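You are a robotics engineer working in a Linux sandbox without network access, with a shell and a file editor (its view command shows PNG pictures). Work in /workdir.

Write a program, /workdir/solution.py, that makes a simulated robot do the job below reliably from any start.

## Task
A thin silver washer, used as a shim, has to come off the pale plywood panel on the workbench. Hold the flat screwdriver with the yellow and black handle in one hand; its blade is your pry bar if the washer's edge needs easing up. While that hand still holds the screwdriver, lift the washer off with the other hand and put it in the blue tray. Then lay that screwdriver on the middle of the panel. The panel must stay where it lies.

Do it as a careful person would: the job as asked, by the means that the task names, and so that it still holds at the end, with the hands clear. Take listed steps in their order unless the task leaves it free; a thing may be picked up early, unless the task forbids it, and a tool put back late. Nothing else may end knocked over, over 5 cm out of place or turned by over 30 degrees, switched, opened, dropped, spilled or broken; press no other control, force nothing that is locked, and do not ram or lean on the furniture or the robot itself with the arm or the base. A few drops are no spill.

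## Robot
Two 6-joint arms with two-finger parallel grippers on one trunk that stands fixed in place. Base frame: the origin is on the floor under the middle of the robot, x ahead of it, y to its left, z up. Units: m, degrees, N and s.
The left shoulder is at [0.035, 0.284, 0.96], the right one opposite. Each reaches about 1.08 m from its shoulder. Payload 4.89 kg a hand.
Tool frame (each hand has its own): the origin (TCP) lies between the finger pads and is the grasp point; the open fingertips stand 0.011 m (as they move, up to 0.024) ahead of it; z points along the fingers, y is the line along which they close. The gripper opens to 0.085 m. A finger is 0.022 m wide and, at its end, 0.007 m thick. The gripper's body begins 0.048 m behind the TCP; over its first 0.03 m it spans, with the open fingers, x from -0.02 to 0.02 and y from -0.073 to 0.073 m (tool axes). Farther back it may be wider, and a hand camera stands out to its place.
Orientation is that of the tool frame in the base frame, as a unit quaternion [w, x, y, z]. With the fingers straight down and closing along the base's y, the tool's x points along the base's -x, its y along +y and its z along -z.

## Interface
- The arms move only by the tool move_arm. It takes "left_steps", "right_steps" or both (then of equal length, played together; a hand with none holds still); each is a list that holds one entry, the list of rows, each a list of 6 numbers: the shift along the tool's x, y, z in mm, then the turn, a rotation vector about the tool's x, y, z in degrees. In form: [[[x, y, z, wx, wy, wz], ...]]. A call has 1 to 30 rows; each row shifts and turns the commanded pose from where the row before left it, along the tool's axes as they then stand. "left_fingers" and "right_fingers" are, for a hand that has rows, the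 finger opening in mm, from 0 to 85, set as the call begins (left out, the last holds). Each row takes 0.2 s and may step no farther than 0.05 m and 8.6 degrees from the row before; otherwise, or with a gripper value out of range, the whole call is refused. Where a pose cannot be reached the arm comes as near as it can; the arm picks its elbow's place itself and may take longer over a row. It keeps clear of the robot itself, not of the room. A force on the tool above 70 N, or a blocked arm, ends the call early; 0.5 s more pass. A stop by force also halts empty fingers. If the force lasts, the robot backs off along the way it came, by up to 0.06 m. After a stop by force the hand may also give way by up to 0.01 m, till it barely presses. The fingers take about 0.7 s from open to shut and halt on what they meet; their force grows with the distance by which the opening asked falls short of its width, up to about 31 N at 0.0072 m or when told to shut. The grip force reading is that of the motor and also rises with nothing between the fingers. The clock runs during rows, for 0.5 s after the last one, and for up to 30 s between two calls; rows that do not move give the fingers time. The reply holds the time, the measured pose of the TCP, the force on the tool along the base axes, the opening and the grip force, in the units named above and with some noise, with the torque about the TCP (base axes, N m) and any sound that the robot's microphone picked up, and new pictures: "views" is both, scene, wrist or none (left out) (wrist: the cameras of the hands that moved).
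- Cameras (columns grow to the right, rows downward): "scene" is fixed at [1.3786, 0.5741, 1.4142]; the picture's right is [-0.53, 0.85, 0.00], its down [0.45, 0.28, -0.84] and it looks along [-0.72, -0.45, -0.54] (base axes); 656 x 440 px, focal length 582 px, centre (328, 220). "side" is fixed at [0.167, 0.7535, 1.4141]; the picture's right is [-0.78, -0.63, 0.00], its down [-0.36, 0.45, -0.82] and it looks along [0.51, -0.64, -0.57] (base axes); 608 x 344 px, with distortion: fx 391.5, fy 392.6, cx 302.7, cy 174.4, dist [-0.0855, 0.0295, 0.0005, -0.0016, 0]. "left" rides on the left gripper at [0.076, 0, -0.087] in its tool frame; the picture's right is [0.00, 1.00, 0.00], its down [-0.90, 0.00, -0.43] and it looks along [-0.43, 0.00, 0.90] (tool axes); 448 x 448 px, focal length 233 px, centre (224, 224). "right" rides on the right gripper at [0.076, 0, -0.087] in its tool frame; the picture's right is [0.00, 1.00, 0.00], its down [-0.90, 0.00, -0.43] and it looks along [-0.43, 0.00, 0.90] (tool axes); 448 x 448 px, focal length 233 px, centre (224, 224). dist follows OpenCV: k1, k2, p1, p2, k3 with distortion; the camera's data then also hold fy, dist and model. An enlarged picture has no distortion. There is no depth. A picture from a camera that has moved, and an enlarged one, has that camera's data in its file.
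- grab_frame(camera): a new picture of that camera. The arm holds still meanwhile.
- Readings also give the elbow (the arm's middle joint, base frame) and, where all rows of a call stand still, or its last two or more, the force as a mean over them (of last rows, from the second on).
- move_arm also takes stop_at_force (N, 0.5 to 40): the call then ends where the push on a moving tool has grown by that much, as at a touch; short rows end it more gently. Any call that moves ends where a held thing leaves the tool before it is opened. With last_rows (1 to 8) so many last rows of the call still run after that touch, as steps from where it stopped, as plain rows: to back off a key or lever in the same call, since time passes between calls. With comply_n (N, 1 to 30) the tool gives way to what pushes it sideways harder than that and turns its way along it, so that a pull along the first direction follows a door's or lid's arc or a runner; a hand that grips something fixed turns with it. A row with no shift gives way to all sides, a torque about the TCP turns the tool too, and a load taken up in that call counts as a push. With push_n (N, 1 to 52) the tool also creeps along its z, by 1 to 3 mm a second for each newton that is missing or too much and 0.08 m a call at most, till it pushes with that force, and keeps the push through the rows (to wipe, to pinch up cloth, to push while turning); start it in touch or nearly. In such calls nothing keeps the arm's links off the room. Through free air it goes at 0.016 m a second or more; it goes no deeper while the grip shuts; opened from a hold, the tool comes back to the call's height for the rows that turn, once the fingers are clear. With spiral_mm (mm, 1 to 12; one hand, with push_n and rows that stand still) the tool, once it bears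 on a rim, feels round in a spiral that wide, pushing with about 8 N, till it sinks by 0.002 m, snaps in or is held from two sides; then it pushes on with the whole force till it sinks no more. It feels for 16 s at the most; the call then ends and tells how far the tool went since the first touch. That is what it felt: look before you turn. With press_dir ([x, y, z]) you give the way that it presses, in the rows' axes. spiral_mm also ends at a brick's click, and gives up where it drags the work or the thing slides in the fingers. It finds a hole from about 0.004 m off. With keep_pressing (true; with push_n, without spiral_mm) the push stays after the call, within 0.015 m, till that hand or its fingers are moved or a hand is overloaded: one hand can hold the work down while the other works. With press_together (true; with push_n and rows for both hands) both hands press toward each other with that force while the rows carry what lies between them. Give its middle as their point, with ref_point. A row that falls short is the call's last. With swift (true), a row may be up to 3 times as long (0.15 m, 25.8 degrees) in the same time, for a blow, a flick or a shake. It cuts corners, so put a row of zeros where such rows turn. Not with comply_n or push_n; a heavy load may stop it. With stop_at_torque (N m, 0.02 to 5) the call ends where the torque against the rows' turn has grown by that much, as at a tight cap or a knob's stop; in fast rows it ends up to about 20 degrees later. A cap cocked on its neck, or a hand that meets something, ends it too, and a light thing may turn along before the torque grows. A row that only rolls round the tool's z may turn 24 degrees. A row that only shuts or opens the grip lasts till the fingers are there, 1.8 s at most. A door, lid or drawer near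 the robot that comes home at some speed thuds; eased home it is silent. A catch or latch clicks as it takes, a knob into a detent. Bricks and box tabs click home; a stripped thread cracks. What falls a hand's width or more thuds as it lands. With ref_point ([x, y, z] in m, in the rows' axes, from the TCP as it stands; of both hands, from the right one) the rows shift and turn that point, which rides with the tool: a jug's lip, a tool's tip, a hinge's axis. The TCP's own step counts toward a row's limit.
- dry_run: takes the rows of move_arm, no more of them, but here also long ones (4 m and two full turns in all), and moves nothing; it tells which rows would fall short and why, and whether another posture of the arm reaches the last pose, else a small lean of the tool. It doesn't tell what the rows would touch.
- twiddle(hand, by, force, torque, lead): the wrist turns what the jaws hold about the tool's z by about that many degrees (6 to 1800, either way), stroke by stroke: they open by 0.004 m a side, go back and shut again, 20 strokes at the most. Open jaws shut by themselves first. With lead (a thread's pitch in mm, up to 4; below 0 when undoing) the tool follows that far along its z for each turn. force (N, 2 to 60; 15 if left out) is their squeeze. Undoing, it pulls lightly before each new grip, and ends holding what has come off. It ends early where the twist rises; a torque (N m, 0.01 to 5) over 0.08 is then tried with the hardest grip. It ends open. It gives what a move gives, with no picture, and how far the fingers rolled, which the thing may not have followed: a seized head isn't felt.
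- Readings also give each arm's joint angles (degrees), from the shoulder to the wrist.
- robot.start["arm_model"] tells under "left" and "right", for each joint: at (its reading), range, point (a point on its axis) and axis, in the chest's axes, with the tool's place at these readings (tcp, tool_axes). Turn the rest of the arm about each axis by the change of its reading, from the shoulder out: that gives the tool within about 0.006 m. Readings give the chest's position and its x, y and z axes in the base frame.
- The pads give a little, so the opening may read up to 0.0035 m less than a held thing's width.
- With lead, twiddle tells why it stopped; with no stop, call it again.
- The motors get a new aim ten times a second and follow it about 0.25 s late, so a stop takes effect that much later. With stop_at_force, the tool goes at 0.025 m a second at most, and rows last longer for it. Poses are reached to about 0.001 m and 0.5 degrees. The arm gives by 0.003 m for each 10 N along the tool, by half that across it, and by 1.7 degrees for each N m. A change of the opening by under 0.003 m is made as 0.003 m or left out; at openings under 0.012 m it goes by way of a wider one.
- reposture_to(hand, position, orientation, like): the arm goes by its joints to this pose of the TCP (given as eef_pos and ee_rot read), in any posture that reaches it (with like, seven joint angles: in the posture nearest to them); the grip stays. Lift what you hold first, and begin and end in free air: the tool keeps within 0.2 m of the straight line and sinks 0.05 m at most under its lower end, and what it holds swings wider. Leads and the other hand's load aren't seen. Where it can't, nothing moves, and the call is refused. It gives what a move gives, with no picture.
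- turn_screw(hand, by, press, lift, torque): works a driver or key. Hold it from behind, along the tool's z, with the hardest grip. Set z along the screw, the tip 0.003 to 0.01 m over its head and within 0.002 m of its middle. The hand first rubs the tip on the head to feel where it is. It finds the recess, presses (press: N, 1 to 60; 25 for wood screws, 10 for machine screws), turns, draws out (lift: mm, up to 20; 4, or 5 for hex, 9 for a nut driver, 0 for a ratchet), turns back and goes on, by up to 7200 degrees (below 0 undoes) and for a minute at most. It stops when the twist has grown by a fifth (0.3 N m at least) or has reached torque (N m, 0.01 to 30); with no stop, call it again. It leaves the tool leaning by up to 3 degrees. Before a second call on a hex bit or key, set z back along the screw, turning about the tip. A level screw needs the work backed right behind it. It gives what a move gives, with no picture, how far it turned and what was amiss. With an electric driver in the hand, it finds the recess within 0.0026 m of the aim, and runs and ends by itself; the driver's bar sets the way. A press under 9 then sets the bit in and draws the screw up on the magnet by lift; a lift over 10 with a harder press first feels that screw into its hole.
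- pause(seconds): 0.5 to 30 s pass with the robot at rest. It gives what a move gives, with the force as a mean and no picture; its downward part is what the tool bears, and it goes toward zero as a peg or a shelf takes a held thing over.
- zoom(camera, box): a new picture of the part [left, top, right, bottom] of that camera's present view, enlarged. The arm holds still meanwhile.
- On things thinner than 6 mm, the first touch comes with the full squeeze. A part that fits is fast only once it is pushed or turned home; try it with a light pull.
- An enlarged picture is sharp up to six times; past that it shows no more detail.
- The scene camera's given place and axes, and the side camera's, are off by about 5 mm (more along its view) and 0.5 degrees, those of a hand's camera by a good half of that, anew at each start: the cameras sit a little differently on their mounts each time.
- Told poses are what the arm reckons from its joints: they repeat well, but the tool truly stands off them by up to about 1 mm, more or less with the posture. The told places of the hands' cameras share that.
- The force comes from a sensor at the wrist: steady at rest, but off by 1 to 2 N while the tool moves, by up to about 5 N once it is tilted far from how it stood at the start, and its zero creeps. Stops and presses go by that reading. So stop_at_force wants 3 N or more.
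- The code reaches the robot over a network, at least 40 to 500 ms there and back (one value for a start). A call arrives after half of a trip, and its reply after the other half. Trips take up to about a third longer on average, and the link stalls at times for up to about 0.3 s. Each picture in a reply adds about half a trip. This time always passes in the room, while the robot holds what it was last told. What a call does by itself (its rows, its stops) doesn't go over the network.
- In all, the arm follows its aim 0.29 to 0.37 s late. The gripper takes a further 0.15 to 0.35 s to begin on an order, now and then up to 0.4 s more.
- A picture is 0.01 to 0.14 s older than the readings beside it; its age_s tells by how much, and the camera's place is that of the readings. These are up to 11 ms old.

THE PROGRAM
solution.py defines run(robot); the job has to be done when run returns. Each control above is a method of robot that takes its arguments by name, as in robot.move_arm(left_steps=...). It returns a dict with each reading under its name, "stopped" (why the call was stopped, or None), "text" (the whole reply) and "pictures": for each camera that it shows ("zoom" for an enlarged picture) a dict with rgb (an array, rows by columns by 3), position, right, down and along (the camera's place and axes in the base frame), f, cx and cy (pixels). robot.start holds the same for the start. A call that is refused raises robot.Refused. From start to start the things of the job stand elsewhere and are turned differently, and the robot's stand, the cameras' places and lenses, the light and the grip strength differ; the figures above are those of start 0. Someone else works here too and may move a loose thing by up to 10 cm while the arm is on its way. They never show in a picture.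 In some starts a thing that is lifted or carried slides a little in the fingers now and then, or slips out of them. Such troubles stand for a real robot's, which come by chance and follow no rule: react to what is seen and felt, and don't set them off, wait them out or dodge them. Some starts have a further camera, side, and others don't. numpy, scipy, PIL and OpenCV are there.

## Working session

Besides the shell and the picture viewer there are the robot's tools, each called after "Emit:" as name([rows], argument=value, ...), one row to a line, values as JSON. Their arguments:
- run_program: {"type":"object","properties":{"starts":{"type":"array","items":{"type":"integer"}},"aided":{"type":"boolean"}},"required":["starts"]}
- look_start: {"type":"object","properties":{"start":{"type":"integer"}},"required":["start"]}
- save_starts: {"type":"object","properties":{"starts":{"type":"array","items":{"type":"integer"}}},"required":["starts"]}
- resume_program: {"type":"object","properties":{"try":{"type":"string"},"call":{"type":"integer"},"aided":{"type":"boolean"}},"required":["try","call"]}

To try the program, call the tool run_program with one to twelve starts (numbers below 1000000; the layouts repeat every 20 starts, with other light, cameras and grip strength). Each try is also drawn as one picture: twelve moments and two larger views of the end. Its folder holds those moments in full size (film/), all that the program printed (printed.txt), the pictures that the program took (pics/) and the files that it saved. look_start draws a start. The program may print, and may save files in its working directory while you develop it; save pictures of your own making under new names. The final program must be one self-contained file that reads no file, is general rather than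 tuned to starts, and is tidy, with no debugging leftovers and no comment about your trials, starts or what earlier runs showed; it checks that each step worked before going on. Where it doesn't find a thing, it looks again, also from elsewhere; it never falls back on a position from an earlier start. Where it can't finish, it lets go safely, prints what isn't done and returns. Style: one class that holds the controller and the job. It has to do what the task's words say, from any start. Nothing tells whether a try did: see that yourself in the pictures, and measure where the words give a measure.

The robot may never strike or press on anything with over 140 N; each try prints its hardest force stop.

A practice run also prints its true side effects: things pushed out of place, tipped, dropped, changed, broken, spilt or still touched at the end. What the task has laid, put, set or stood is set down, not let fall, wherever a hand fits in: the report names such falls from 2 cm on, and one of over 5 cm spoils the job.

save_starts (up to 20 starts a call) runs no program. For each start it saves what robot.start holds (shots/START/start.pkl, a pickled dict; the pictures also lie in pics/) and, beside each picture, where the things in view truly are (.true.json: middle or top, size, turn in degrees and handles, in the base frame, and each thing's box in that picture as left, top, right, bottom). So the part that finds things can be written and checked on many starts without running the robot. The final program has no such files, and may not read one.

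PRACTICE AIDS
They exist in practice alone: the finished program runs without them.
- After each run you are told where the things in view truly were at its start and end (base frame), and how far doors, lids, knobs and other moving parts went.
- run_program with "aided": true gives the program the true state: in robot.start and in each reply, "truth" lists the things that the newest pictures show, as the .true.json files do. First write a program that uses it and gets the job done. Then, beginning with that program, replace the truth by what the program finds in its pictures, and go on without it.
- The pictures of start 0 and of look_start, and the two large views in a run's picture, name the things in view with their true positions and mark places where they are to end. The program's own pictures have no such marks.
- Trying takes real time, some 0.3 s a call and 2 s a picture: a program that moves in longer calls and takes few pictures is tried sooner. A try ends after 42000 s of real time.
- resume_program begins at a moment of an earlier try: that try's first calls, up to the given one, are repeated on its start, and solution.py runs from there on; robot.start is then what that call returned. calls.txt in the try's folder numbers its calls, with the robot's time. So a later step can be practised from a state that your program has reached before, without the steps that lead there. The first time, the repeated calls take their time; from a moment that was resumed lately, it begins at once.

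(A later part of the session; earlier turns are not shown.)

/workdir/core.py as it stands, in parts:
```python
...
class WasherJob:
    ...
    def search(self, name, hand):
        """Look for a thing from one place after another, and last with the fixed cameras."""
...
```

Emit:
run_program(starts=[0,1,2,3,4,7], aided=true)

```text
start 0: the program ran to its end; ended at 660 s after 404 calls; force stops 4, the hardest at 70 N; side effects: none; picture: runs/015_start0/film.png
truly, at the start (base frame, m): flat screwdriver middle [0.701, 0.473, 0.765], turned 88.0 degrees; washer middle [0.83, -0.18, 0.762], turned 85.0 degrees; parts tray middle [0.73, -0.4, 0.763], turned 90.0 degrees; plywood back blank middle [0.76, -0.065, 0.755], turned 0.0 degrees; spray bottle trigger middle [0.873, -0.4, 0.975], turned to -0.0 degrees (shut 0.0, open 20.0); castor middle [0.911, 0.222, 0.776], turned 80.0 degrees; third swivel hood of the base middle [0.937, 0.228, 0.776], turned to -0.0 degrees (shut 0.0, open 360.0); spray bottle middle [0.91, -0.4, 0.885], turned 0.0 degrees; third twin wheel of the base middle [0.956, 0.232, 0.776], turned to 0.0 degrees (shut 0.0, open 360.0); long screw middle [0.903, 0.348, 0.759], turned 27.0 degrees
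truly, at the end (base frame, m): flat screwdriver middle [0.701, 0.473, 0.765], turned 88.0 degrees; washer middle [0.828, -0.172, 0.762], turned 74.0 degrees; parts tray middle [0.73, -0.4, 0.763], turned 90.0 degrees; plywood back blank middle [0.76, -0.065, 0.755], turned 0.0 degrees; spray bottle middle [0.91, -0.4, 0.885], turned 0.0 degrees; spares drawer middle [0.785, 0.04, 0.625], slid to 0.0 (shut 0.0, open 0.36); spray bottle trigger middle [0.873, -0.4, 0.975], turned to -0.0 degrees (shut 0.0, open 20.0); castor middle [0.911, 0.222, 0.776], turned 80.0 degrees; five-star base middle [1.255, -0.13, 0.789], turned 0.0 degrees; third swivel hood of the base middle [0.937, 0.228, 0.776], turned to -0.0 degrees (shut 0.0, open 360.0); third twin wheel of the base middle [0.956, 0.232, 0.776], turned to 0.0 degrees (shut 0.0, open 360.0); castor middle [1.031, 0.208, 0.776], turned 100.0 degrees; long screw middle [0.903, 0.348, 0.759], turned 27.0 degrees
truly, parts that move: spray bottle trigger turns from 0 (shut) to 20 (open) degrees: -0 at the start, -0 to -0 on the way, -0 at the end; third swivel hood of the base turns from 0 (shut) to 360 (open) degrees: -0 at the start, -0 to -0 on the way, -0 at the end; third twin wheel of the base turns from 0 (shut) to 360 (open) degrees: 0 at the start, 0 to 0 on the way, 0 at the end; spares drawer slides from 0 (shut) to 360 (open) mm: 0 at the start, 0 to 0 on the way, 0 at the end
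[(('fast', 'OK'), 12), (('fast', 'closeFAIL'), 3), (('felt', 'OK'), 14), (('felt', 'closeFAIL'), 1), (('slow', 'OK'), 12), (('slow', 'closeFAIL'), 1), (('slow', 'liftFAIL'), 2)]

start 1: the program ran to its end; ended at 723 s after 408 calls; force stops 4, the hardest at 70 N; side effects: none; picture: runs/015_start1/film.png
truly, at the start (base frame, m): flat screwdriver middle [0.76, 0.482, 0.765], turned -14.0 degrees; washer middle [0.863, -0.201, 0.762], turned -138.0 degrees; parts tray middle [0.814, -0.366, 0.763], turned 161.0 degrees; plywood back blank middle [0.81, -0.015, 0.755], turned 0.0 degrees; spray bottle trigger middle [0.923, -0.35, 0.975], turned to -0.0 degrees (shut 0.0, open 20.0); spray bottle middle [0.96, -0.35, 0.885], turned 0.0 degrees
truly, at the end (base frame, m): flat screwdriver middle [0.76, 0.482, 0.765], turned -14.0 degrees; washer middle [0.822, -0.188, 0.762], turned -132.0 degrees; parts tray middle [0.814, -0.366, 0.763], turned 161.0 degrees; plywood back blank middle [0.81, -0.015, 0.755], turned 0.0 degrees; spray bottle middle [0.96, -0.35, 0.885], turned 0.0 degrees; spray bottle trigger middle [0.923, -0.35, 0.975], turned to -0.0 degrees (shut 0.0, open 20.0); spares drawer middle [0.835, 0.09, 0.625], slid to 0.0 (shut 0.0, open 0.36)
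truly, parts that move: spray bottle trigger turns from 0 (shut) to 20 (open) degrees: -0 at the start, -0 to -0 on the way, -0 at the end; spares drawer slides from 0 (shut) to 360 (open) mm: 0 at the start, 0 to 0 on the way, 0 at the end
26 felt liftFAIL STOP stopped in row 3 (right hand): the force on the tool passed its limit at 70 N (the reading 0.0236 0.018 [ 0.8182 -0.1817  0.7873]
[(('fast', 'OK'), 10), (('fast', 'closeFAIL'), 4), (('fast', 'liftFAIL'), 1), (('felt', 'OK'), 14), (('felt', 'liftFAIL STO'), 1), (('slow', 'OK'), 10), (('slow', 'closeFAIL'), 1), (('slow', 'liftFAIL'), 4)]

start 2: the program ran to its end; ended at 753 s after 413 calls; force stops 0; side effects: none; picture: runs/015_start2/film.png
truly, at the start (base frame, m): flat screwdriver middle [0.682, 0.373, 0.765], turned 101.0 degrees; washer middle [0.721, -0.077, 0.762], turned -113.0 degrees; parts tray middle [0.686, -0.37, 0.763], turned -12.0 degrees; plywood back blank middle [0.76, -0.015, 0.755], turned 0.0 degrees; spray bottle trigger middle [0.873, -0.35, 0.975], turned to -0.0 degrees (shut 0.0, open 20.0); spray bottle middle [0.91, -0.35, 0.885], turned 0.0 degrees; castor middle [0.911, 0.272, 0.776], turned 80.0 degrees
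truly, at the end (base frame, m): flat screwdriver middle [0.682, 0.373, 0.765], turned 101.0 degrees; washer middle [0.718, -0.074, 0.762], turned -123.0 degrees; parts tray middle [0.686, -0.37, 0.763], turned -12.0 degrees; plywood back blank middle [0.76, -0.015, 0.755], turned 0.0 degrees; spares drawer middle [0.785, 0.09, 0.625], slid to 0.0 (shut 0.0, open 0.36); spray bottle middle [0.91, -0.35, 0.885], turned 0.0 degrees; spray bottle trigger middle [0.873, -0.35, 0.975], turned to -0.0 degrees (shut 0.0, open 20.0); castor middle [0.911, 0.272, 0.776], turned 80.0 degrees; third swivel hood of the base middle [0.937, 0.278, 0.776], turned to -0.0 degrees (shut 0.0, open 360.0); third twin wheel of the base middle [0.956, 0.282, 0.776], turned to 0.0 degrees (shut 0.0, open 360.0)
truly, parts that move: spray bottle trigger turns from 0 (shut) to 20 (open) degrees: -0 at the start, -0 to -0 on the way, -0 at the end; spares drawer slides from 0 (shut) to 360 (open) mm: 0 at the start, 0 to 0 on the way, 0 at the end; third swivel hood of the base turns from 0 (shut) to 360 (open) degrees: -0 at the start, -0 to -0 on the way, -0 at the end; third twin wheel of the base turns from 0 (shut) to 360 (open) degrees: 0 at the start, 0 to 0 on the way, 0 at the end
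[(('fast', 'OK'), 14), (('fast', 'liftFAIL'), 1), (('felt', 'OK'), 13), (('felt', 'liftFAIL'), 2), (('slow', 'OK'), 12), (('slow', 'liftFAIL'), 3)]

start 3: the program ran to its end; ended at 693 s after 412 calls; force stops 2, the hardest at 100 N; side effects: none; picture: runs/015_start3/film.png
truly, at the start (base frame, m): flat screwdriver middle [0.71, 0.436, 0.765], turned 125.0 degrees; washer middle [0.621, -0.046, 0.762], turned 117.0 degrees; parts tray middle [0.702, -0.362, 0.763], turned -176.0 degrees; plywood back blank middle [0.71, -0.015, 0.755], turned 0.0 degrees; spray bottle trigger middle [0.823, -0.35, 0.975], turned to -0.0 degrees (shut 0.0, open 20.0); spray bottle middle [0.86, -0.35, 0.885], turned 0.0 degrees; castor middle [0.861, 0.272, 0.776], turned 80.0 degrees; third swivel hood of the base middle [0.887, 0.278, 0.776], turned to -0.0 degrees (shut 0.0, open 360.0); third twin wheel of the base middle [0.906, 0.282, 0.776], turned to 0.0 degrees (shut 0.0, open 360.0); long screw middle [0.853, 0.398, 0.759], turned 27.0 degrees; long screw middle [0.864, 0.438, 0.759], turned 121.0 degrees; long screw middle [0.897, 0.398, 0.759], turned 74.0 degrees
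truly, at the end (base frame, m): flat screwdriver middle [0.71, 0.436, 0.765], turned 125.0 degrees; washer middle [0.622, -0.049, 0.762], turned 107.0 degrees; parts tray middle [0.702, -0.362, 0.763], turned -176.0 degrees; plywood back blank middle [0.71, -0.015, 0.755], turned 0.0 degrees; spares drawer middle [0.735, 0.09, 0.625], slid to 0.0 (shut 0.0, open 0.36); castor middle [0.861, 0.272, 0.776], turned 80.0 degrees; spray bottle middle [0.86, -0.35, 0.885], turned 0.0 degrees; third swivel hood of the base middle [0.887, 0.278, 0.776], turned to -0.0 degrees (shut 0.0, open 360.0); spray bottle trigger middle [0.823, -0.35, 0.975], turned to -0.0 degrees (shut 0.0, open 20.0); third twin wheel of the base middle [0.906, 0.282, 0.776], turned to 0.0 degrees (shut 0.0, open 360.0); long screw middle [0.853, 0.398, 0.759], turned 27.0 degrees; long screw middle [0.864, 0.438, 0.759], turned 121.0 degrees; long screw middle [0.897, 0.398, 0.759], turned 74.0 degrees
truly, parts that move: spray bottle trigger turns from 0 (shut) to 20 (open) degrees: -0 at the start, -0 to -0 on the way, -0 at the end; third swivel hood of the base turns from 0 (shut) to 360 (open) degrees: -0 at the start, -0 to -0 on the way, -0 at the end; third twin wheel of the base turns from 0 (shut) to 360 (open) degrees: 0 at the start, 0 to 0 on the way, 0 at the end; spares drawer slides from 0 (shut) to 360 (open) mm: 0 at the start, 0 to 0 on the way, 0 at the end
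16 slow liftFAIL STOP stopped in row 3 (right hand): the force on the tool passed its limit at 70 N (the reading 0.024 0.0213 [ 0.6212 -0.0473  0.7852]
[(('fast', 'OK'), 12), (('fast', 'liftFAIL'), 3), (('felt', 'OK'), 14), (('felt', 'closeFAIL'), 1), (('slow', 'OK'), 12), (('slow', 'liftFAIL'), 2), (('slow', 'liftFAIL STO'), 1)]

start 4: the program ran to its end; ended at 695 s after 408 calls; force stops 0; side effects: none; picture: runs/015_start4/film.png
truly, at the start (base frame, m): flat screwdriver middle [0.679, 0.454, 0.765], turned -104.0 degrees; washer middle [0.764, 0.13, 0.762], turned -7.0 degrees; parts tray middle [0.675, -0.353, 0.763], turned 0.0 degrees; plywood back blank middle [0.76, -0.015, 0.755], turned 0.0 degrees; long screw middle [0.903, 0.398, 0.759], turned 27.0 degrees; spray bottle trigger middle [0.873, -0.35, 0.975], turned to -0.0 degrees (shut 0.0, open 20.0); castor middle [0.911, 0.272, 0.776], turned 80.0 degrees; long screw middle [0.914, 0.438, 0.759], turned 121.0 degrees; short screw middle [0.905, 0.48, 0.759], turned -50.0 degrees; parts tray middle [0.925, 0.44, 0.763], turned 90.0 degrees; third swivel hood of the base middle [0.937, 0.278, 0.776], turned to -0.0 degrees (shut 0.0, open 360.0); long screw middle [0.947, 0.398, 0.759], turned 74.0 degrees; long screw middle [0.95, 0.444, 0.759], turned 168.0 degrees; third twin wheel of the base middle [0.956, 0.282, 0.776], turned to 0.0 degrees (shut 0.0, open 360.0); short screw middle [0.939, 0.477, 0.759], turned -3.0 degrees
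truly, at the end (base frame, m): flat screwdriver middle [0.679, 0.454, 0.765], turned -104.0 degrees; washer middle [0.757, 0.124, 0.762], turned -7.0 degrees; parts tray middle [0.675, -0.353, 0.763], turned 0.0 degrees; plywood back blank middle [0.76, -0.015, 0.755], turned 0.0 degrees; spares drawer middle [0.785, 0.09, 0.625], slid to 0.0 (shut 0.0, open 0.36); castor middle [0.911, 0.272, 0.776], turned 80.0 degrees; third swivel hood of the base middle [0.937, 0.278, 0.776], turned to -0.0 degrees (shut 0.0, open 360.0); third twin wheel of the base middle [0.956, 0.282, 0.776], turned to 0.0 degrees (shut 0.0, open 360.0); castor middle [1.031, 0.258, 0.776], turned 100.0 degrees; long screw middle [0.903, 0.398, 0.759], turned 27.0 degrees; fourth swivel hood of the base middle [1.053, 0.274, 0.776], turned to -0.0 degrees (shut 0.0, open 360.0); long screw middle [0.947, 0.398, 0.759], turned 74.0 degrees; long screw middle [0.914, 0.438, 0.759], turned 121.0 degrees; fourth twin wheel of the base middle [1.07, 0.284, 0.776], turned to 0.0 degrees (shut 0.0, open 360.0); parts tray middle [0.925, 0.44, 0.763], turned 90.0 degrees; long screw middle [0.95, 0.444, 0.759], turned 168.0 degrees
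truly, parts that move: spray bottle trigger turns from 0 (shut) to 20 (open) degrees: -0 at the start, -0 to -0 on the way, -0 at the end; third swivel hood of the base turns from 0 (shut) to 360 (open) degrees: -0 at the start, -0 to -0 on the way, -0 at the end; third twin wheel of the base turns from 0 (shut) to 360 (open) degrees: 0 at the start, 0 to 0 on the way, 0 at the end; spares drawer slides from 0 (shut) to 360 (open) mm: 0 at the start, 0 to 0 on the way, 0 at the end; fourth swivel hood of the base turns from 0 (shut) to 360 (open) degrees: -0 at the start, -0 to -0 on the way, -0 at the end; fourth twin wheel of the base turns from 0 (shut) to 360 (open) degrees: 0 at the start, 0 to 0 on the way, 0 at the end
[(('fast', 'OK'), 14), (('fast', 'liftFAIL'), 1), (('felt', 'OK'), 15), (('slow', 'OK'), 15)]

start 7: the program ran to its end; ended at 752 s after 406 calls; force stops 2, the hardest at 70 N; side effects: none; picture: runs/015_start7/film.png
truly, at the start (base frame, m): flat screwdriver middle [0.739, 0.423, 0.765], turned 35.0 degrees; washer middle [0.852, -0.054, 0.762], turned 83.0 degrees; parts tray middle [0.78, -0.3, 0.763], turned 90.0 degrees; plywood back blank middle [0.81, 0.035, 0.755], turned 0.0 degrees; spray bottle trigger middle [0.923, -0.3, 0.975], turned to -0.0 degrees (shut 0.0, open 20.0)
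truly, at the end (base frame, m): flat screwdriver middle [0.739, 0.423, 0.765], turned 35.0 degrees; washer middle [0.807, -0.068, 0.762], turned 109.0 degrees; parts tray middle [0.78, -0.3, 0.763], turned 90.0 degrees; plywood back blank middle [0.81, 0.035, 0.755], turned 0.0 degrees; spares drawer middle [0.835, 0.14, 0.625], slid to 0.0 (shut 0.0, open 0.36); spray bottle middle [0.96, -0.3, 0.885], turned 0.0 degrees; spray bottle trigger middle [0.923, -0.3, 0.975], turned to -0.0 degrees (shut 0.0, open 20.0); castor middle [0.961, 0.322, 0.776], turned 80.0 degrees; third swivel hood of the base middle [0.987, 0.328, 0.776], turned to -0.0 degrees (shut 0.0, open 360.0); third twin wheel of the base middle [1.006, 0.332, 0.776], turned to 0.0 degrees (shut 0.0, open 360.0)
truly, parts that move: spray bottle trigger turns from 0 (shut) to 20 (open) degrees: -0 at the start, -0 to -0 on the way, -0 at the end; spares drawer slides from 0 (shut) to 360 (open) mm: 0 at the start, 0 to 0 on the way, 0 at the end; third swivel hood of the base turns from 0 (shut) to 360 (open) degrees: -0 at the start, -0 to -0 on the way, -0 at the end; third twin wheel of the base turns from 0 (shut) to 360 (open) degrees: 0 at the start, 0 to 0 on the way, 0 at the end
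[(('fast', 'OK'), 13), (('fast', 'closeFAIL'), 1), (('fast', 'liftFAIL'), 1), (('felt', 'OK'), 15), (('slow', 'OK'), 12), (('slow', 'closeFAIL'), 2), (('slow', 'liftFAIL'), 1)]
```

```bash
cd /workdir; grep -h -B3 -A1 "passed its limit" runs/015_*/log.txt | cut -c1-200
```

```text
 285.1 right n= 3 f=0.034 [0.8292, -0.1718, 0.7895] yaw=36 F=[-1.0, -0.6, -0.8] wL=0.0853 wR=0.0339   
 287.0 right n= 8 f=None [0.8292, -0.1718, 0.7838] yaw=36 F=[-0.3, -1.2, 1.0] wL=0.0853 wR=0.0339 TOUCH stopped in row 6 (right hand): the force on the tool changed by as much as was asked; the comman
 288.1 right n= 2 f=None [0.8292, -0.1719, 0.7838] yaw=36 F=[-1.3, -1.2, 4.1] wL=0.0853 wR=0.0339   
 290.2 right n= 5 f=0.021 [0.8298, -0.1714, 0.785] yaw=36 F=[-0.3, 0.0, -0.2] wL=0.0853 wR=0.0304  stopped in row 4 (right hand): the force on the tool passed its limit at 70 N (the readings are from 
 291.9 right n= 5 f=0.034 [0.8298, -0.1716, 0.7862] yaw=36 F=[-0.6, -0.7, -0.5] wL=0.0853 wR=0.0345   ['stops so far: 1, the hardest at 70 N']
--
 312.1 right n= 3 f=0.034 [0.8316, -0.1732, 0.7899] yaw=13 F=[-1.8, 0.1, -0.8] wL=0.0853 wR=0.0336   ['stops so far: 1, the hardest at 70 N']
 313.9 right n= 8 f=None [0.8316, -0.1731, 0.7841] yaw=13 F=[-0.6, -0.3, -0.3] wL=0.0853 wR=0.0336 TOUCH stopped in row 6 (right hand): the force on the tool changed by as much as was asked; the comma
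 315.1 right n= 2 f=None [0.8316, -0.1731, 0.7841] yaw=13 F=[-1.7, -0.7, 3.2] wL=0.0853 wR=0.0336   ['stops so far: 1, the hardest at 70 N']
 316.8 right n= 5 f=0.021 [0.8316, -0.1731, 0.7872] yaw=13 F=[-1.2, -1.2, 7.5] wL=0.0853 wR=0.0171  stopped in row 3 (right hand): the force on the tool passed its limit at 70 N (the readings are from
 319.3 right n= 5 f=0.034 [0.8317, -0.1731, 0.7874] yaw=13 F=[-0.7, -1.2, 0.2] wL=0.0853 wR=0.0345   ['stops so far: 2, the hardest at 70 N']
--
 401.9 right n= 3 f=0.034 [0.8301, -0.1778, 0.79] yaw=17 F=[-1.2, -0.2, -0.7] wL=0.0853 wR=0.0336   ['stops so far: 2, the hardest at 70 N']
 403.7 right n= 8 f=None [0.8302, -0.1781, 0.7841] yaw=17 F=[0.0, -1.0, 0.2] wL=0.0853 wR=0.0336 TOUCH stopped in row 6 (right hand): the force on the tool changed by as much as was asked; the command
 404.9 right n= 2 f=None [0.8302, -0.1781, 0.7841] yaw=17 F=[-0.8, -1.4, 3.2] wL=0.0853 wR=0.0336   ['stops so far: 2, the hardest at 70 N']
 406.7 right n= 5 f=0.021 [0.8302, -0.1781, 0.7878] yaw=17 F=[-0.5, -1.0, 2.1] wL=0.0853 wR=0.0171  stopped in row 4 (right hand): the force on the tool passed its limit at 70 N (the readings are from
 408.8 right n= 5 f=0.034 [0.8302, -0.1781, 0.7871] yaw=17 F=[-0.3, -0.1, -0.5] wL=0.0853 wR=0.0339   ['stops so far: 3, the hardest at 70 N']
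--
 605.7 right n= 4 f=0.034 [0.8314, -0.1723, 0.7893] yaw=37 F=[-0.8, -0.3, -0.1] wL=0.0853 wR=0.0336   ['stops so far: 3, the hardest at 70 N']
 607.5 right n= 8 f=None [0.8315, -0.1724, 0.7839] yaw=37 F=[-0.1, -0.7, -0.3] wL=0.0853 wR=0.0336 TOUCH stopped in row 6 (right hand): the force on the tool changed by as much as was asked; the comma
 608.6 right n= 2 f=None [0.8315, -0.1725, 0.7839] yaw=37 F=[-0.6, -0.9, 3.1] wL=0.0853 wR=0.0336   ['stops so far: 3, the hardest at 70 N']
 610.1 right n= 5 f=0.021 [0.8312, -0.1723, 0.7876] yaw=37 F=[-0.4, -0.7, 3.4] wL=0.0853 wR=0.0171  stopped in row 2 (right hand): the force on the tool passed its limit at 70 N (the readings are from
 612.5 right n= 5 f=0.034 [0.8312, -0.1725, 0.7878] yaw=37 F=[-0.8, -0.5, -1.7] wL=0.0853 wR=0.0345   ['stops so far: 4, the hardest at 70 N']
--
 294.9 right n= 4 f=0.034 [0.8156, -0.18, 0.7899] yaw=39 F=[0.6, -0.4, -0.1] wL=0.0851 wR=0.034   
 296.8 right n= 8 f=None [0.8157, -0.1803, 0.7838] yaw=39 F=[-0.1, 0.1, 0.1] wL=0.0851 wR=0.034 TOUCH stopped in row 6 (right hand): the force on the tool changed by as much as was asked; the commande
 298.1 right n= 2 f=None [0.8158, -0.1803, 0.7837] yaw=39 F=[-0.9, -0.5, 3.9] wL=0.0851 wR=0.034   
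 300.4 right n= 5 f=0.021 [0.8153, -0.1794, 0.7879] yaw=39 F=[0.4, -0.4, 1.4] wL=0.0851 wR=0.0184  stopped in row 5 (right hand): the force on the tool passed its limit at 70 N (the readings are from 
 302.9 right n= 5 f=0.034 [0.8159, -0.1802, 0.7872] yaw=39 F=[0.3, 0.3, 0.0] wL=0.0851 wR=0.034   ['stops so far: 1, the hardest at 70 N']
--
 426.3 right n= 8 f=None [0.8179, -0.1824, 0.784] yaw=9 F=[0.3, 0.0, 0.3] wL=0.0851 wR=0.0337 TOUCH stopped in row 6 (right hand): the force on the tool changed by as much as was asked; the commanded 
 427.5 right n= 2 f=None [0.8179, -0.1824, 0.7839] yaw=9 F=[-0.8, -1.0, 4.4] wL=0.0851 wR=0.0337   ['stops so far: 1, the hardest at 70 N']
 430.2 right n= 5 f=0.021 [0.818, -0.1819, 0.7852] yaw=9 F=[-0.8, -0.2, 6.2] wL=0.0851 wR=0.0236   ['stops so far: 1, the hardest at 70 N']
 431.4 right n= 4 f=None [0.8182, -0.1817, 0.7873] yaw=9 F=[0.9, -0.1, 2.9] wL=0.0851 wR=0.018 TOUCH stopped in row 3 (right hand): the force on the tool passed its limit at 70 N (the readings are fro
 435.0 right n= 5 f=0.034 [0.8182, -0.1819, 0.7867] yaw=9 F=[0.6, -0.1, 0.1] wL=0.0851 wR=0.034   ['stops so far: 2, the hardest at 70 N']
--
 457.5 right n= 6 f=0.034 [0.8178, -0.1831, 0.7899] yaw=38 F=[0.3, -0.3, -0.2] wL=0.0851 wR=0.034   ['stops so far: 2, the hardest at 70 N']
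 459.4 right n= 8 f=None [0.8178, -0.1831, 0.7837] yaw=38 F=[0.2, 0.2, 0.3] wL=0.0851 wR=0.034 TOUCH stopped in row 6 (right hand): the force on the tool changed by as much as was asked; the commanded
 460.7 right n= 2 f=None [0.8178, -0.1831, 0.7836] yaw=38 F=[-0.6, -0.5, 4.5] wL=0.0851 wR=0.034   ['stops so far: 2, the hardest at 70 N']
 462.8 right n= 5 f=0.021 [0.8181, -0.1836, 0.7891] yaw=38 F=[-0.4, -1.9, 1.9] wL=0.0851 wR=0.0176  stopped in row 5 (right hand): the force on the tool passed its limit at 70 N (the readings are from
 465.4 right n= 5 f=0.034 [0.818, -0.1834, 0.7872] yaw=38 F=[0.3, -0.1, 0.2] wL=0.0851 wR=0.0337   ['stops so far: 3, the hardest at 70 N']
--
 582.3 right n= 5 f=0.034 [0.8185, -0.1843, 0.7898] yaw=31 F=[0.4, -0.1, 0.0] wL=0.0851 wR=0.0337   ['stops so far: 3, the hardest at 70 N']
 584.3 right n= 8 f=None [0.8188, -0.1842, 0.7839] yaw=31 F=[0.2, -0.3, 0.6] wL=0.0851 wR=0.0337 TOUCH stopped in row 6 (right hand): the force on the tool changed by as much as was asked; the command
 585.6 right n= 2 f=None [0.8192, -0.1846, 0.7839] yaw=31 F=[0.5, -1.2, 3.8] wL=0.0851 wR=0.0337   ['stops so far: 3, the hardest at 70 N']
 588.1 right n= 5 f=0.021 [0.8199, -0.184, 0.7877] yaw=31 F=[-0.6, -1.1, 2.1] wL=0.0851 wR=0.018  stopped in row 5 (right hand): the force on the tool passed its limit at 70 N (the readings are from a
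 590.2 right n= 5 f=0.034 [0.8197, -0.1839, 0.7865] yaw=31 F=[0.2, -0.1, -0.2] wL=0.0851 wR=0.0344   ['stops so far: 4, the hardest at 70 N']
--
 174.4 right n= 3 f=0.034 [0.6184, -0.043, 0.7901] yaw=16 F=[-0.1, 0.0, -0.2] wL=0.0852 wR=0.034   
 176.1 right n= 8 f=None [0.6185, -0.0433, 0.7841] yaw=16 F=[-0.4, 0.0, 0.1] wL=0.0852 wR=0.034 TOUCH stopped in row 5 (right hand): the force on the tool changed by as much as was asked; the commande
 177.3 right n= 2 f=None [0.6185, -0.0432, 0.784] yaw=16 F=[-1.1, -0.2, 5.0] wL=0.0852 wR=0.034   
 179.0 right n= 5 f=0.021 [0.6187, -0.0429, 0.7876] yaw=16 F=[-0.3, 0.2, 6.2] wL=0.0852 wR=0.0177  stopped in row 4 (right hand): the force on the tool passed its limit at 100 N (the readings are from
 181.7 right n= 5 f=0.034 [0.6185, -0.0428, 0.7876] yaw=16 F=[-0.1, 0.7, -0.3] wL=0.0852 wR=0.0343   ['stops so far: 1, the hardest at 100 N']
--
 250.5 right n= 8 f=None [0.6208, -0.0471, 0.7838] yaw=20 F=[0.0, 0.0, 1.0] wL=0.0852 wR=0.0337 TOUCH stopped in row 6 (right hand): the force on the tool changed by as much as was asked; the commande
 251.7 right n= 2 f=None [0.6207, -0.0471, 0.7838] yaw=20 F=[-1.1, -0.4, 5.1] wL=0.0852 wR=0.0337   ['stops so far: 1, the hardest at 100 N']
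 253.9 right n= 5 f=0.021 [0.621, -0.0471, 0.7848] yaw=20 F=[-0.7, -0.3, 4.9] wL=0.0852 wR=0.024   ['stops so far: 1, the hardest at 100 N']
 254.9 right n= 6 f=None [0.6212, -0.0473, 0.7852] yaw=20 F=[-0.5, 0.4, 2.6] wL=0.0852 wR=0.0213  stopped in row 3 (right hand): the force on the tool passed its limit at 70 N (the readings are from a
 258.9 right n= 5 f=0.034 [0.6213, -0.0472, 0.7875] yaw=20 F=[0.2, 0.1, 0.0] wL=0.0852 wR=0.034   ['stops so far: 2, the hardest at 100 N']
--
  74.2 right n= 5 f=0.034 [0.8034, -0.0655, 0.7898] yaw=32 F=[-0.1, -0.2, -0.2] wL=0.0851 wR=0.0341   
  76.3 right n= 8 f=None [0.8032, -0.0655, 0.7836] yaw=32 F=[0.0, -0.2, 1.0] wL=0.0851 wR=0.0341 TOUCH stopped in row 6 (right hand): the force on the tool changed by as much as was asked; the command
  77.7 right n= 2 f=None [0.8032, -0.0656, 0.7836] yaw=32 F=[-0.8, -0.7, 4.4] wL=0.0851 wR=0.0341   
  79.7 right n= 5 f=0.021 [0.8036, -0.0652, 0.7873] yaw=32 F=[0.0, -0.2, 5.8] wL=0.0851 wR=0.018  stopped in row 3 (right hand): the force on the tool passed its limit at 70 N (the readings are from a
  82.9 right n= 5 f=0.034 [0.8033, -0.0655, 0.7874] yaw=32 F=[0.2, -0.7, 0.0] wL=0.0851 wR=0.0341   ['stops so far: 1, the hardest at 70 N']
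--
 123.7 right n= 6 f=0.034 [0.8056, -0.0687, 0.7902] yaw=5 F=[0.3, 0.0, 0.1] wL=0.0851 wR=0.0341   ['stops so far: 1, the hardest at 70 N']
 125.8 right n= 8 f=None [0.8049, -0.0683, 0.7838] yaw=5 F=[0.1, -0.7, 0.3] wL=0.0851 wR=0.0341 TOUCH stopped in row 6 (right hand): the force on the tool changed by as much as was asked; the commande
 127.1 right n= 2 f=None [0.8049, -0.0682, 0.7837] yaw=5 F=[-1.1, -1.1, 4.4] wL=0.0851 wR=0.0341   ['stops so far: 1, the hardest at 70 N']
 129.3 right n= 5 f=0.021 [0.8051, -0.0685, 0.7874] yaw=5 F=[-0.3, -0.9, 2.8] wL=0.0851 wR=0.0167  stopped in row 4 (right hand): the force on the tool passed its limit at 70 N (the readings are from 
 131.7 right n= 5 f=0.034 [0.8058, -0.0687, 0.7868] yaw=5 F=[-0.2, -0.6, 0.3] wL=0.0851 wR=0.0343   ['stops so far: 2, the hardest at 70 N']
```

```bash
cd /workdir && cat > an5.py <<'EOF'
import re, sys, glob
for f in sorted(glob.glob(sys.argv[1])):
    L = open(f).read().split('\n'); out = []
    for i, l in enumerate(L):
        if 'f=0.021 ' in l:
            g = lambda s: (float(re.search(r'\[[^\]]*, ([\d.]+)\]', s).group(1)), float(re.search(r'F=\[[^\]]*, (-?[\d.]+)\]', s).group(1)), float(re.search(r'wR=([\d.]+)', s).group(1)))
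            t, p, c, n = g(L[i-2]), g(L[i-1]), g(l), g(L[i+1])
            ok = 'OK  ' if 0.0222 < n[2] < 0.027 else ('cF  ' if c[2] <= 0.0222 else 'lF  ')
            if 'limit' in l + L[i+1]: ok = ok[:2] + ' S'
            out.append(f"{ok} touch {t[0]:.4f} {t[1]:4.1f} w={t[2]:.4f} press {p[0]:.4f} {p[1]:4.1f} close {c[0]:.4f} {c[1]:4.1f} w={c[2]:.4f} next w={n[2]:.4f}")
    print(f); print('\n'.join(out))
EOF
python3 an5.py 'runs/015_start[01]/log.txt'
```

```text
runs/015_start0/log.txt
OK   touch 0.7837  0.0 w=0.0345 press 0.7837  2.9 close 0.7848  6.1 w=0.0235 next w=0.0235
OK   touch 0.7841  0.3 w=0.0336 press 0.7841  4.3 close 0.7848  5.2 w=0.0241 next w=0.0241
OK   touch 0.7839  0.1 w=0.0339 press 0.7839  1.3 close 0.7849  5.0 w=0.0235 next w=0.0235
OK   touch 0.7839  0.6 w=0.0339 press 0.7839  1.5 close 0.7850  4.6 w=0.0235 next w=0.0235
OK   touch 0.7840 -0.1 w=0.0339 press 0.7839  4.5 close 0.7846  6.1 w=0.0232 next w=0.0232
OK   touch 0.7842 -0.2 w=0.0336 press 0.7841  3.6 close 0.7848  3.9 w=0.0232 next w=0.0232
cF   touch 0.7841  0.1 w=0.0336 press 0.7841  3.1 close 0.7849  3.5 w=0.0157 next w=0.0339
lF   touch 0.7841  0.6 w=0.0339 press 0.7840  3.6 close 0.7854  5.0 w=0.0241 next w=0.0212
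OK   touch 0.7840  1.2 w=0.0345 press 0.7840  4.8 close 0.7849  4.5 w=0.0241 next w=0.0241
OK   touch 0.7840  2.4 w=0.0339 press 0.7840  2.4 close 0.7849  5.4 w=0.0241 next w=0.0241
OK   touch 0.7842 -0.8 w=0.0339 press 0.7842  0.9 close 0.7847  4.1 w=0.0241 next w=0.0241
OK   touch 0.7841  0.3 w=0.0339 press 0.7841  3.7 close 0.7848  4.2 w=0.0241 next w=0.0241
OK   touch 0.7840 -0.3 w=0.0339 press 0.7840  1.1 close 0.7847  4.9 w=0.0241 next w=0.0241
OK   touch 0.7840  0.0 w=0.0339 press 0.7840  3.3 close 0.7847  4.4 w=0.0232 next w=0.0232
OK   touch 0.7840  0.0 w=0.0336 press 0.7840  3.3 close 0.7847  3.3 w=0.0235 next w=0.0235
OK   touch 0.7838  0.1 w=0.0339 press 0.7837  4.3 close 0.7848  4.8 w=0.0241 next w=0.0241
OK   touch 0.7839 -0.6 w=0.0339 press 0.7838  3.8 close 0.7850  3.6 w=0.0232 next w=0.0232
OK   touch 0.7840  0.6 w=0.0336 press 0.7840  6.4 close 0.7847  4.5 w=0.0235 next w=0.0235
OK   touch 0.7839  1.7 w=0.0339 press 0.7838  3.8 close 0.7846  4.2 w=0.0241 next w=0.0241
lF S touch 0.7838  1.0 w=0.0339 press 0.7838  4.1 close 0.7850 -0.2 w=0.0304 next w=0.0345
OK   touch 0.7839  0.4 w=0.0345 press 0.7839  4.0 close 0.7847  5.1 w=0.0235 next w=0.0235
cF S touch 0.7841 -0.3 w=0.0336 press 0.7841  3.2 close 0.7872  7.5 w=0.0171 next w=0.0345
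OK   touch 0.7838  1.0 w=0.0345 press 0.7838  2.5 close 0.7848  4.8 w=0.0241 next w=0.0241
OK   touch 0.7840  0.3 w=0.0339 press 0.7840  3.7 close 0.7847  4.2 w=0.0241 next w=0.0241
OK   touch 0.7840  0.3 w=0.0339 press 0.7840  3.4 close 0.7846  3.8 w=0.0241 next w=0.0241
lF   touch 0.7840 -0.4 w=0.0339 press 0.7839  4.3 close 0.7852  7.0 w=0.0241 next w=0.0209
OK   touch 0.7840  0.0 w=0.0336 press 0.7839  1.9 close 0.7851  4.2 w=0.0232 next w=0.0232
cF S touch 0.7841  0.2 w=0.0336 press 0.7841  3.2 close 0.7878  2.1 w=0.0171 next w=0.0339
OK   touch 0.7840  0.6 w=0.0345 press 0.7839  3.9 close 0.7848  3.2 w=0.0232 next w=0.0232
OK   touch 0.7839  0.0 w=0.0336 press 0.7839  4.4 close 0.7847  7.1 w=0.0235 next w=0.0235
OK   touch 0.7842  0.0 w=0.0336 press 0.7842  3.5 close 0.7848  3.9 w=0.0241 next w=0.0241
OK   touch 0.7840  0.6 w=0.0339 press 0.7839  3.3 close 0.7846  3.6 w=0.0235 next w=0.0235
OK   touch 0.7840 -0.8 w=0.0339 press 0.7840  3.4 close 0.7849  4.2 w=0.0232 next w=0.0232
OK   touch 0.7841 -0.2 w=0.0336 press 0.7841  3.1 close 0.7848  3.7 w=0.0241 next w=0.0241
OK   touch 0.7840  0.9 w=0.0339 press 0.7839  3.4 close 0.7848  3.4 w=0.0235 next w=0.0235
OK   touch 0.7841 -0.5 w=0.0339 press 0.7841  2.5 close 0.7848  2.9 w=0.0241 next w=0.0241
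OK   touch 0.7842 -0.8 w=0.0339 press 0.7841  0.8 close 0.7847  3.4 w=0.0235 next w=0.0235
OK   touch 0.7840  0.0 w=0.0339 press 0.7839  2.8 close 0.7847  2.9 w=0.0232 next w=0.0232
OK   touch 0.7839 -0.2 w=0.0336 press 0.7839  4.1 close 0.7848  3.6 w=0.0241 next w=0.0241
OK   touch 0.7841 -0.3 w=0.0339 press 0.7840  3.3 close 0.7850  3.9 w=0.0235 next w=0.0235
OK   touch 0.7839  1.3 w=0.0339 press 0.7839  3.1 close 0.7848  2.9 w=0.0235 next w=0.0235
cF S touch 0.7839 -0.3 w=0.0336 press 0.7839  3.1 close 0.7876  3.4 w=0.0171 next w=0.0345
OK   touch 0.7839  0.3 w=0.0345 press 0.7838  2.9 close 0.7847  3.8 w=0.0235 next w=0.0235
OK   touch 0.7839  0.1 w=0.0339 press 0.7839  1.2 close 0.7847  3.5 w=0.0241 next w=0.0241
OK   touch 0.7840 -0.5 w=0.0339 press 0.7839  2.8 close 0.7848  5.1 w=0.0235 next w=0.0235
runs/015_start1/log.txt
cF   touch 0.7839  0.5 w=0.0344 press 0.7838  2.7 close 0.7847  6.9 w=0.0212 next w=0.0344
OK   touch 0.7839  0.8 w=0.0344 press 0.7837  4.7 close 0.7845  4.8 w=0.0239 next w=0.0239
OK   touch 0.7838  0.7 w=0.0340 press 0.7837  3.8 close 0.7848  5.7 w=0.0232 next w=0.0232
OK   touch 0.7839  1.9 w=0.0337 press 0.7838  4.7 close 0.7844  5.0 w=0.0232 next w=0.0232
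lF   touch 0.7839  0.9 w=0.0337 press 0.7838  5.4 close 0.7850  7.1 w=0.0239 next w=0.0212
OK   touch 0.7838  2.4 w=0.0344 press 0.7838  4.6 close 0.7846  4.3 w=0.0232 next w=0.0232
OK   touch 0.7839  0.2 w=0.0337 press 0.7838  4.2 close 0.7848  4.7 w=0.0236 next w=0.0236
OK   touch 0.7838  0.4 w=0.0340 press 0.7838  1.2 close 0.7845  5.3 w=0.0239 next w=0.0239
OK   touch 0.7839  2.9 w=0.0340 press 0.7838  3.6 close 0.7846  5.0 w=0.0239 next w=0.0239
OK   touch 0.7840  0.7 w=0.0340 press 0.7839  5.0 close 0.7845  5.0 w=0.0236 next w=0.0236
OK   touch 0.7838  5.3 w=0.0337 press 0.7837  4.3 close 0.7847  5.3 w=0.0232 next w=0.0232
OK   touch 0.7841  0.5 w=0.0337 press 0.7840  4.4 close 0.7847  4.9 w=0.0232 next w=0.0232
cF   touch 0.7839  4.4 w=0.0337 press 0.7838  4.3 close 0.7875  1.5 w=0.0212 next w=0.0340
OK   touch 0.7838  1.9 w=0.0344 press 0.7837  4.7 close 0.7847  4.6 w=0.0239 next w=0.0239
OK   touch 0.7840  1.2 w=0.0340 press 0.7839  6.3 close 0.7845  5.3 w=0.0236 next w=0.0236
OK   touch 0.7840  0.0 w=0.0337 press 0.7839  6.1 close 0.7846  8.6 w=0.0236 next w=0.0232
OK   touch 0.7840 -0.1 w=0.0337 press 0.7839  5.0 close 0.7845  7.1 w=0.0236 next w=0.0236
OK   touch 0.7839  1.8 w=0.0337 press 0.7838  4.5 close 0.7847  4.6 w=0.0236 next w=0.0236
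cF S touch 0.7838  0.1 w=0.0340 press 0.7837  3.9 close 0.7879  1.4 w=0.0184 next w=0.0340
lF   touch 0.7840  0.5 w=0.0344 press 0.7839  4.3 close 0.7849  6.6 w=0.0239 next w=0.0212
OK   touch 0.7840  0.2 w=0.0344 press 0.7839  3.9 close 0.7845  4.5 w=0.0232 next w=0.0232
lF   touch 0.7840  2.2 w=0.0337 press 0.7838  4.3 close 0.7850  5.4 w=0.0236 next w=0.0212
OK   touch 0.7839  0.7 w=0.0340 press 0.7838  4.1 close 0.7847  4.0 w=0.0236 next w=0.0236
OK   touch 0.7839  0.9 w=0.0340 press 0.7839  1.4 close 0.7845  4.2 w=0.0239 next w=0.0239
OK   touch 0.7839  0.6 w=0.0340 press 0.7838  4.1 close 0.7847  4.6 w=0.0236 next w=0.0236
lF   touch 0.7839  0.6 w=0.0337 press 0.7838  4.1 close 0.7849  6.6 w=0.0236 next w=0.0209
lF S touch 0.7840  0.3 w=0.0337 press 0.7839  4.4 close 0.7852  6.2 w=0.0236 next w=0.0180
OK   touch 0.7842  0.6 w=0.0340 press 0.7840  4.0 close 0.7846  4.4 w=0.0239 next w=0.0239
cF S touch 0.7837  0.3 w=0.0340 press 0.7836  4.5 close 0.7891  1.9 w=0.0176 next w=0.0337
OK   touch 0.7841  0.6 w=0.0337 press 0.7840  4.4 close 0.7845  4.8 w=0.0236 next w=0.0236
OK   touch 0.7840  3.1 w=0.0337 press 0.7839  4.2 close 0.7847  4.8 w=0.0232 next w=0.0232
OK   touch 0.7838  0.5 w=0.0337 press 0.7838  1.5 close 0.7846  5.6 w=0.0232 next w=0.0232
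OK   touch 0.7837  1.6 w=0.0337 press 0.7836  4.6 close 0.7844  4.4 w=0.0236 next w=0.0236
OK   touch 0.7840  1.0 w=0.0340 press 0.7840  1.6 close 0.7846  5.4 w=0.0232 next w=0.0232
OK   touch 0.7839  0.7 w=0.0337 press 0.7839  1.7 close 0.7847  5.1 w=0.0239 next w=0.0239
OK   touch 0.7839  0.3 w=0.0340 press 0.7838  4.5 close 0.7846  4.9 w=0.0236 next w=0.0236
cF S touch 0.7839  0.6 w=0.0337 press 0.7839  3.8 close 0.7877  2.1 w=0.0180 next w=0.0344
OK   touch 0.7838  1.2 w=0.0344 press 0.7838  4.0 close 0.7846  6.7 w=0.0232 next w=0.0232
OK   touch 0.7839  0.4 w=0.0337 press 0.7838  4.2 close 0.7845  4.9 w=0.0232 next w=0.0232
OK   touch 0.7839  0.7 w=0.0337 press 0.7838  4.8 close 0.7846  4.7 w=0.0239 next w=0.0239
OK   touch 0.7839  0.1 w=0.0340 press 0.7838  4.6 close 0.7847  4.5 w=0.0236 next w=0.0236
OK   touch 0.7841  0.3 w=0.0340 press 0.7840  7.2 close 0.7846  7.1 w=0.0236 next w=0.0236
OK   touch 0.7838  3.5 w=0.0340 press 0.7837  4.1 close 0.7847  4.9 w=0.0239 next w=0.0239
lF   touch 0.7838  0.0 w=0.0340 press 0.7837  4.2 close 0.7850  5.5 w=0.0236 next w=0.0209
OK   touch 0.7839  2.0 w=0.0337 press 0.7837  4.9 close 0.7845  5.1 w=0.0232 next w=0.0232
```

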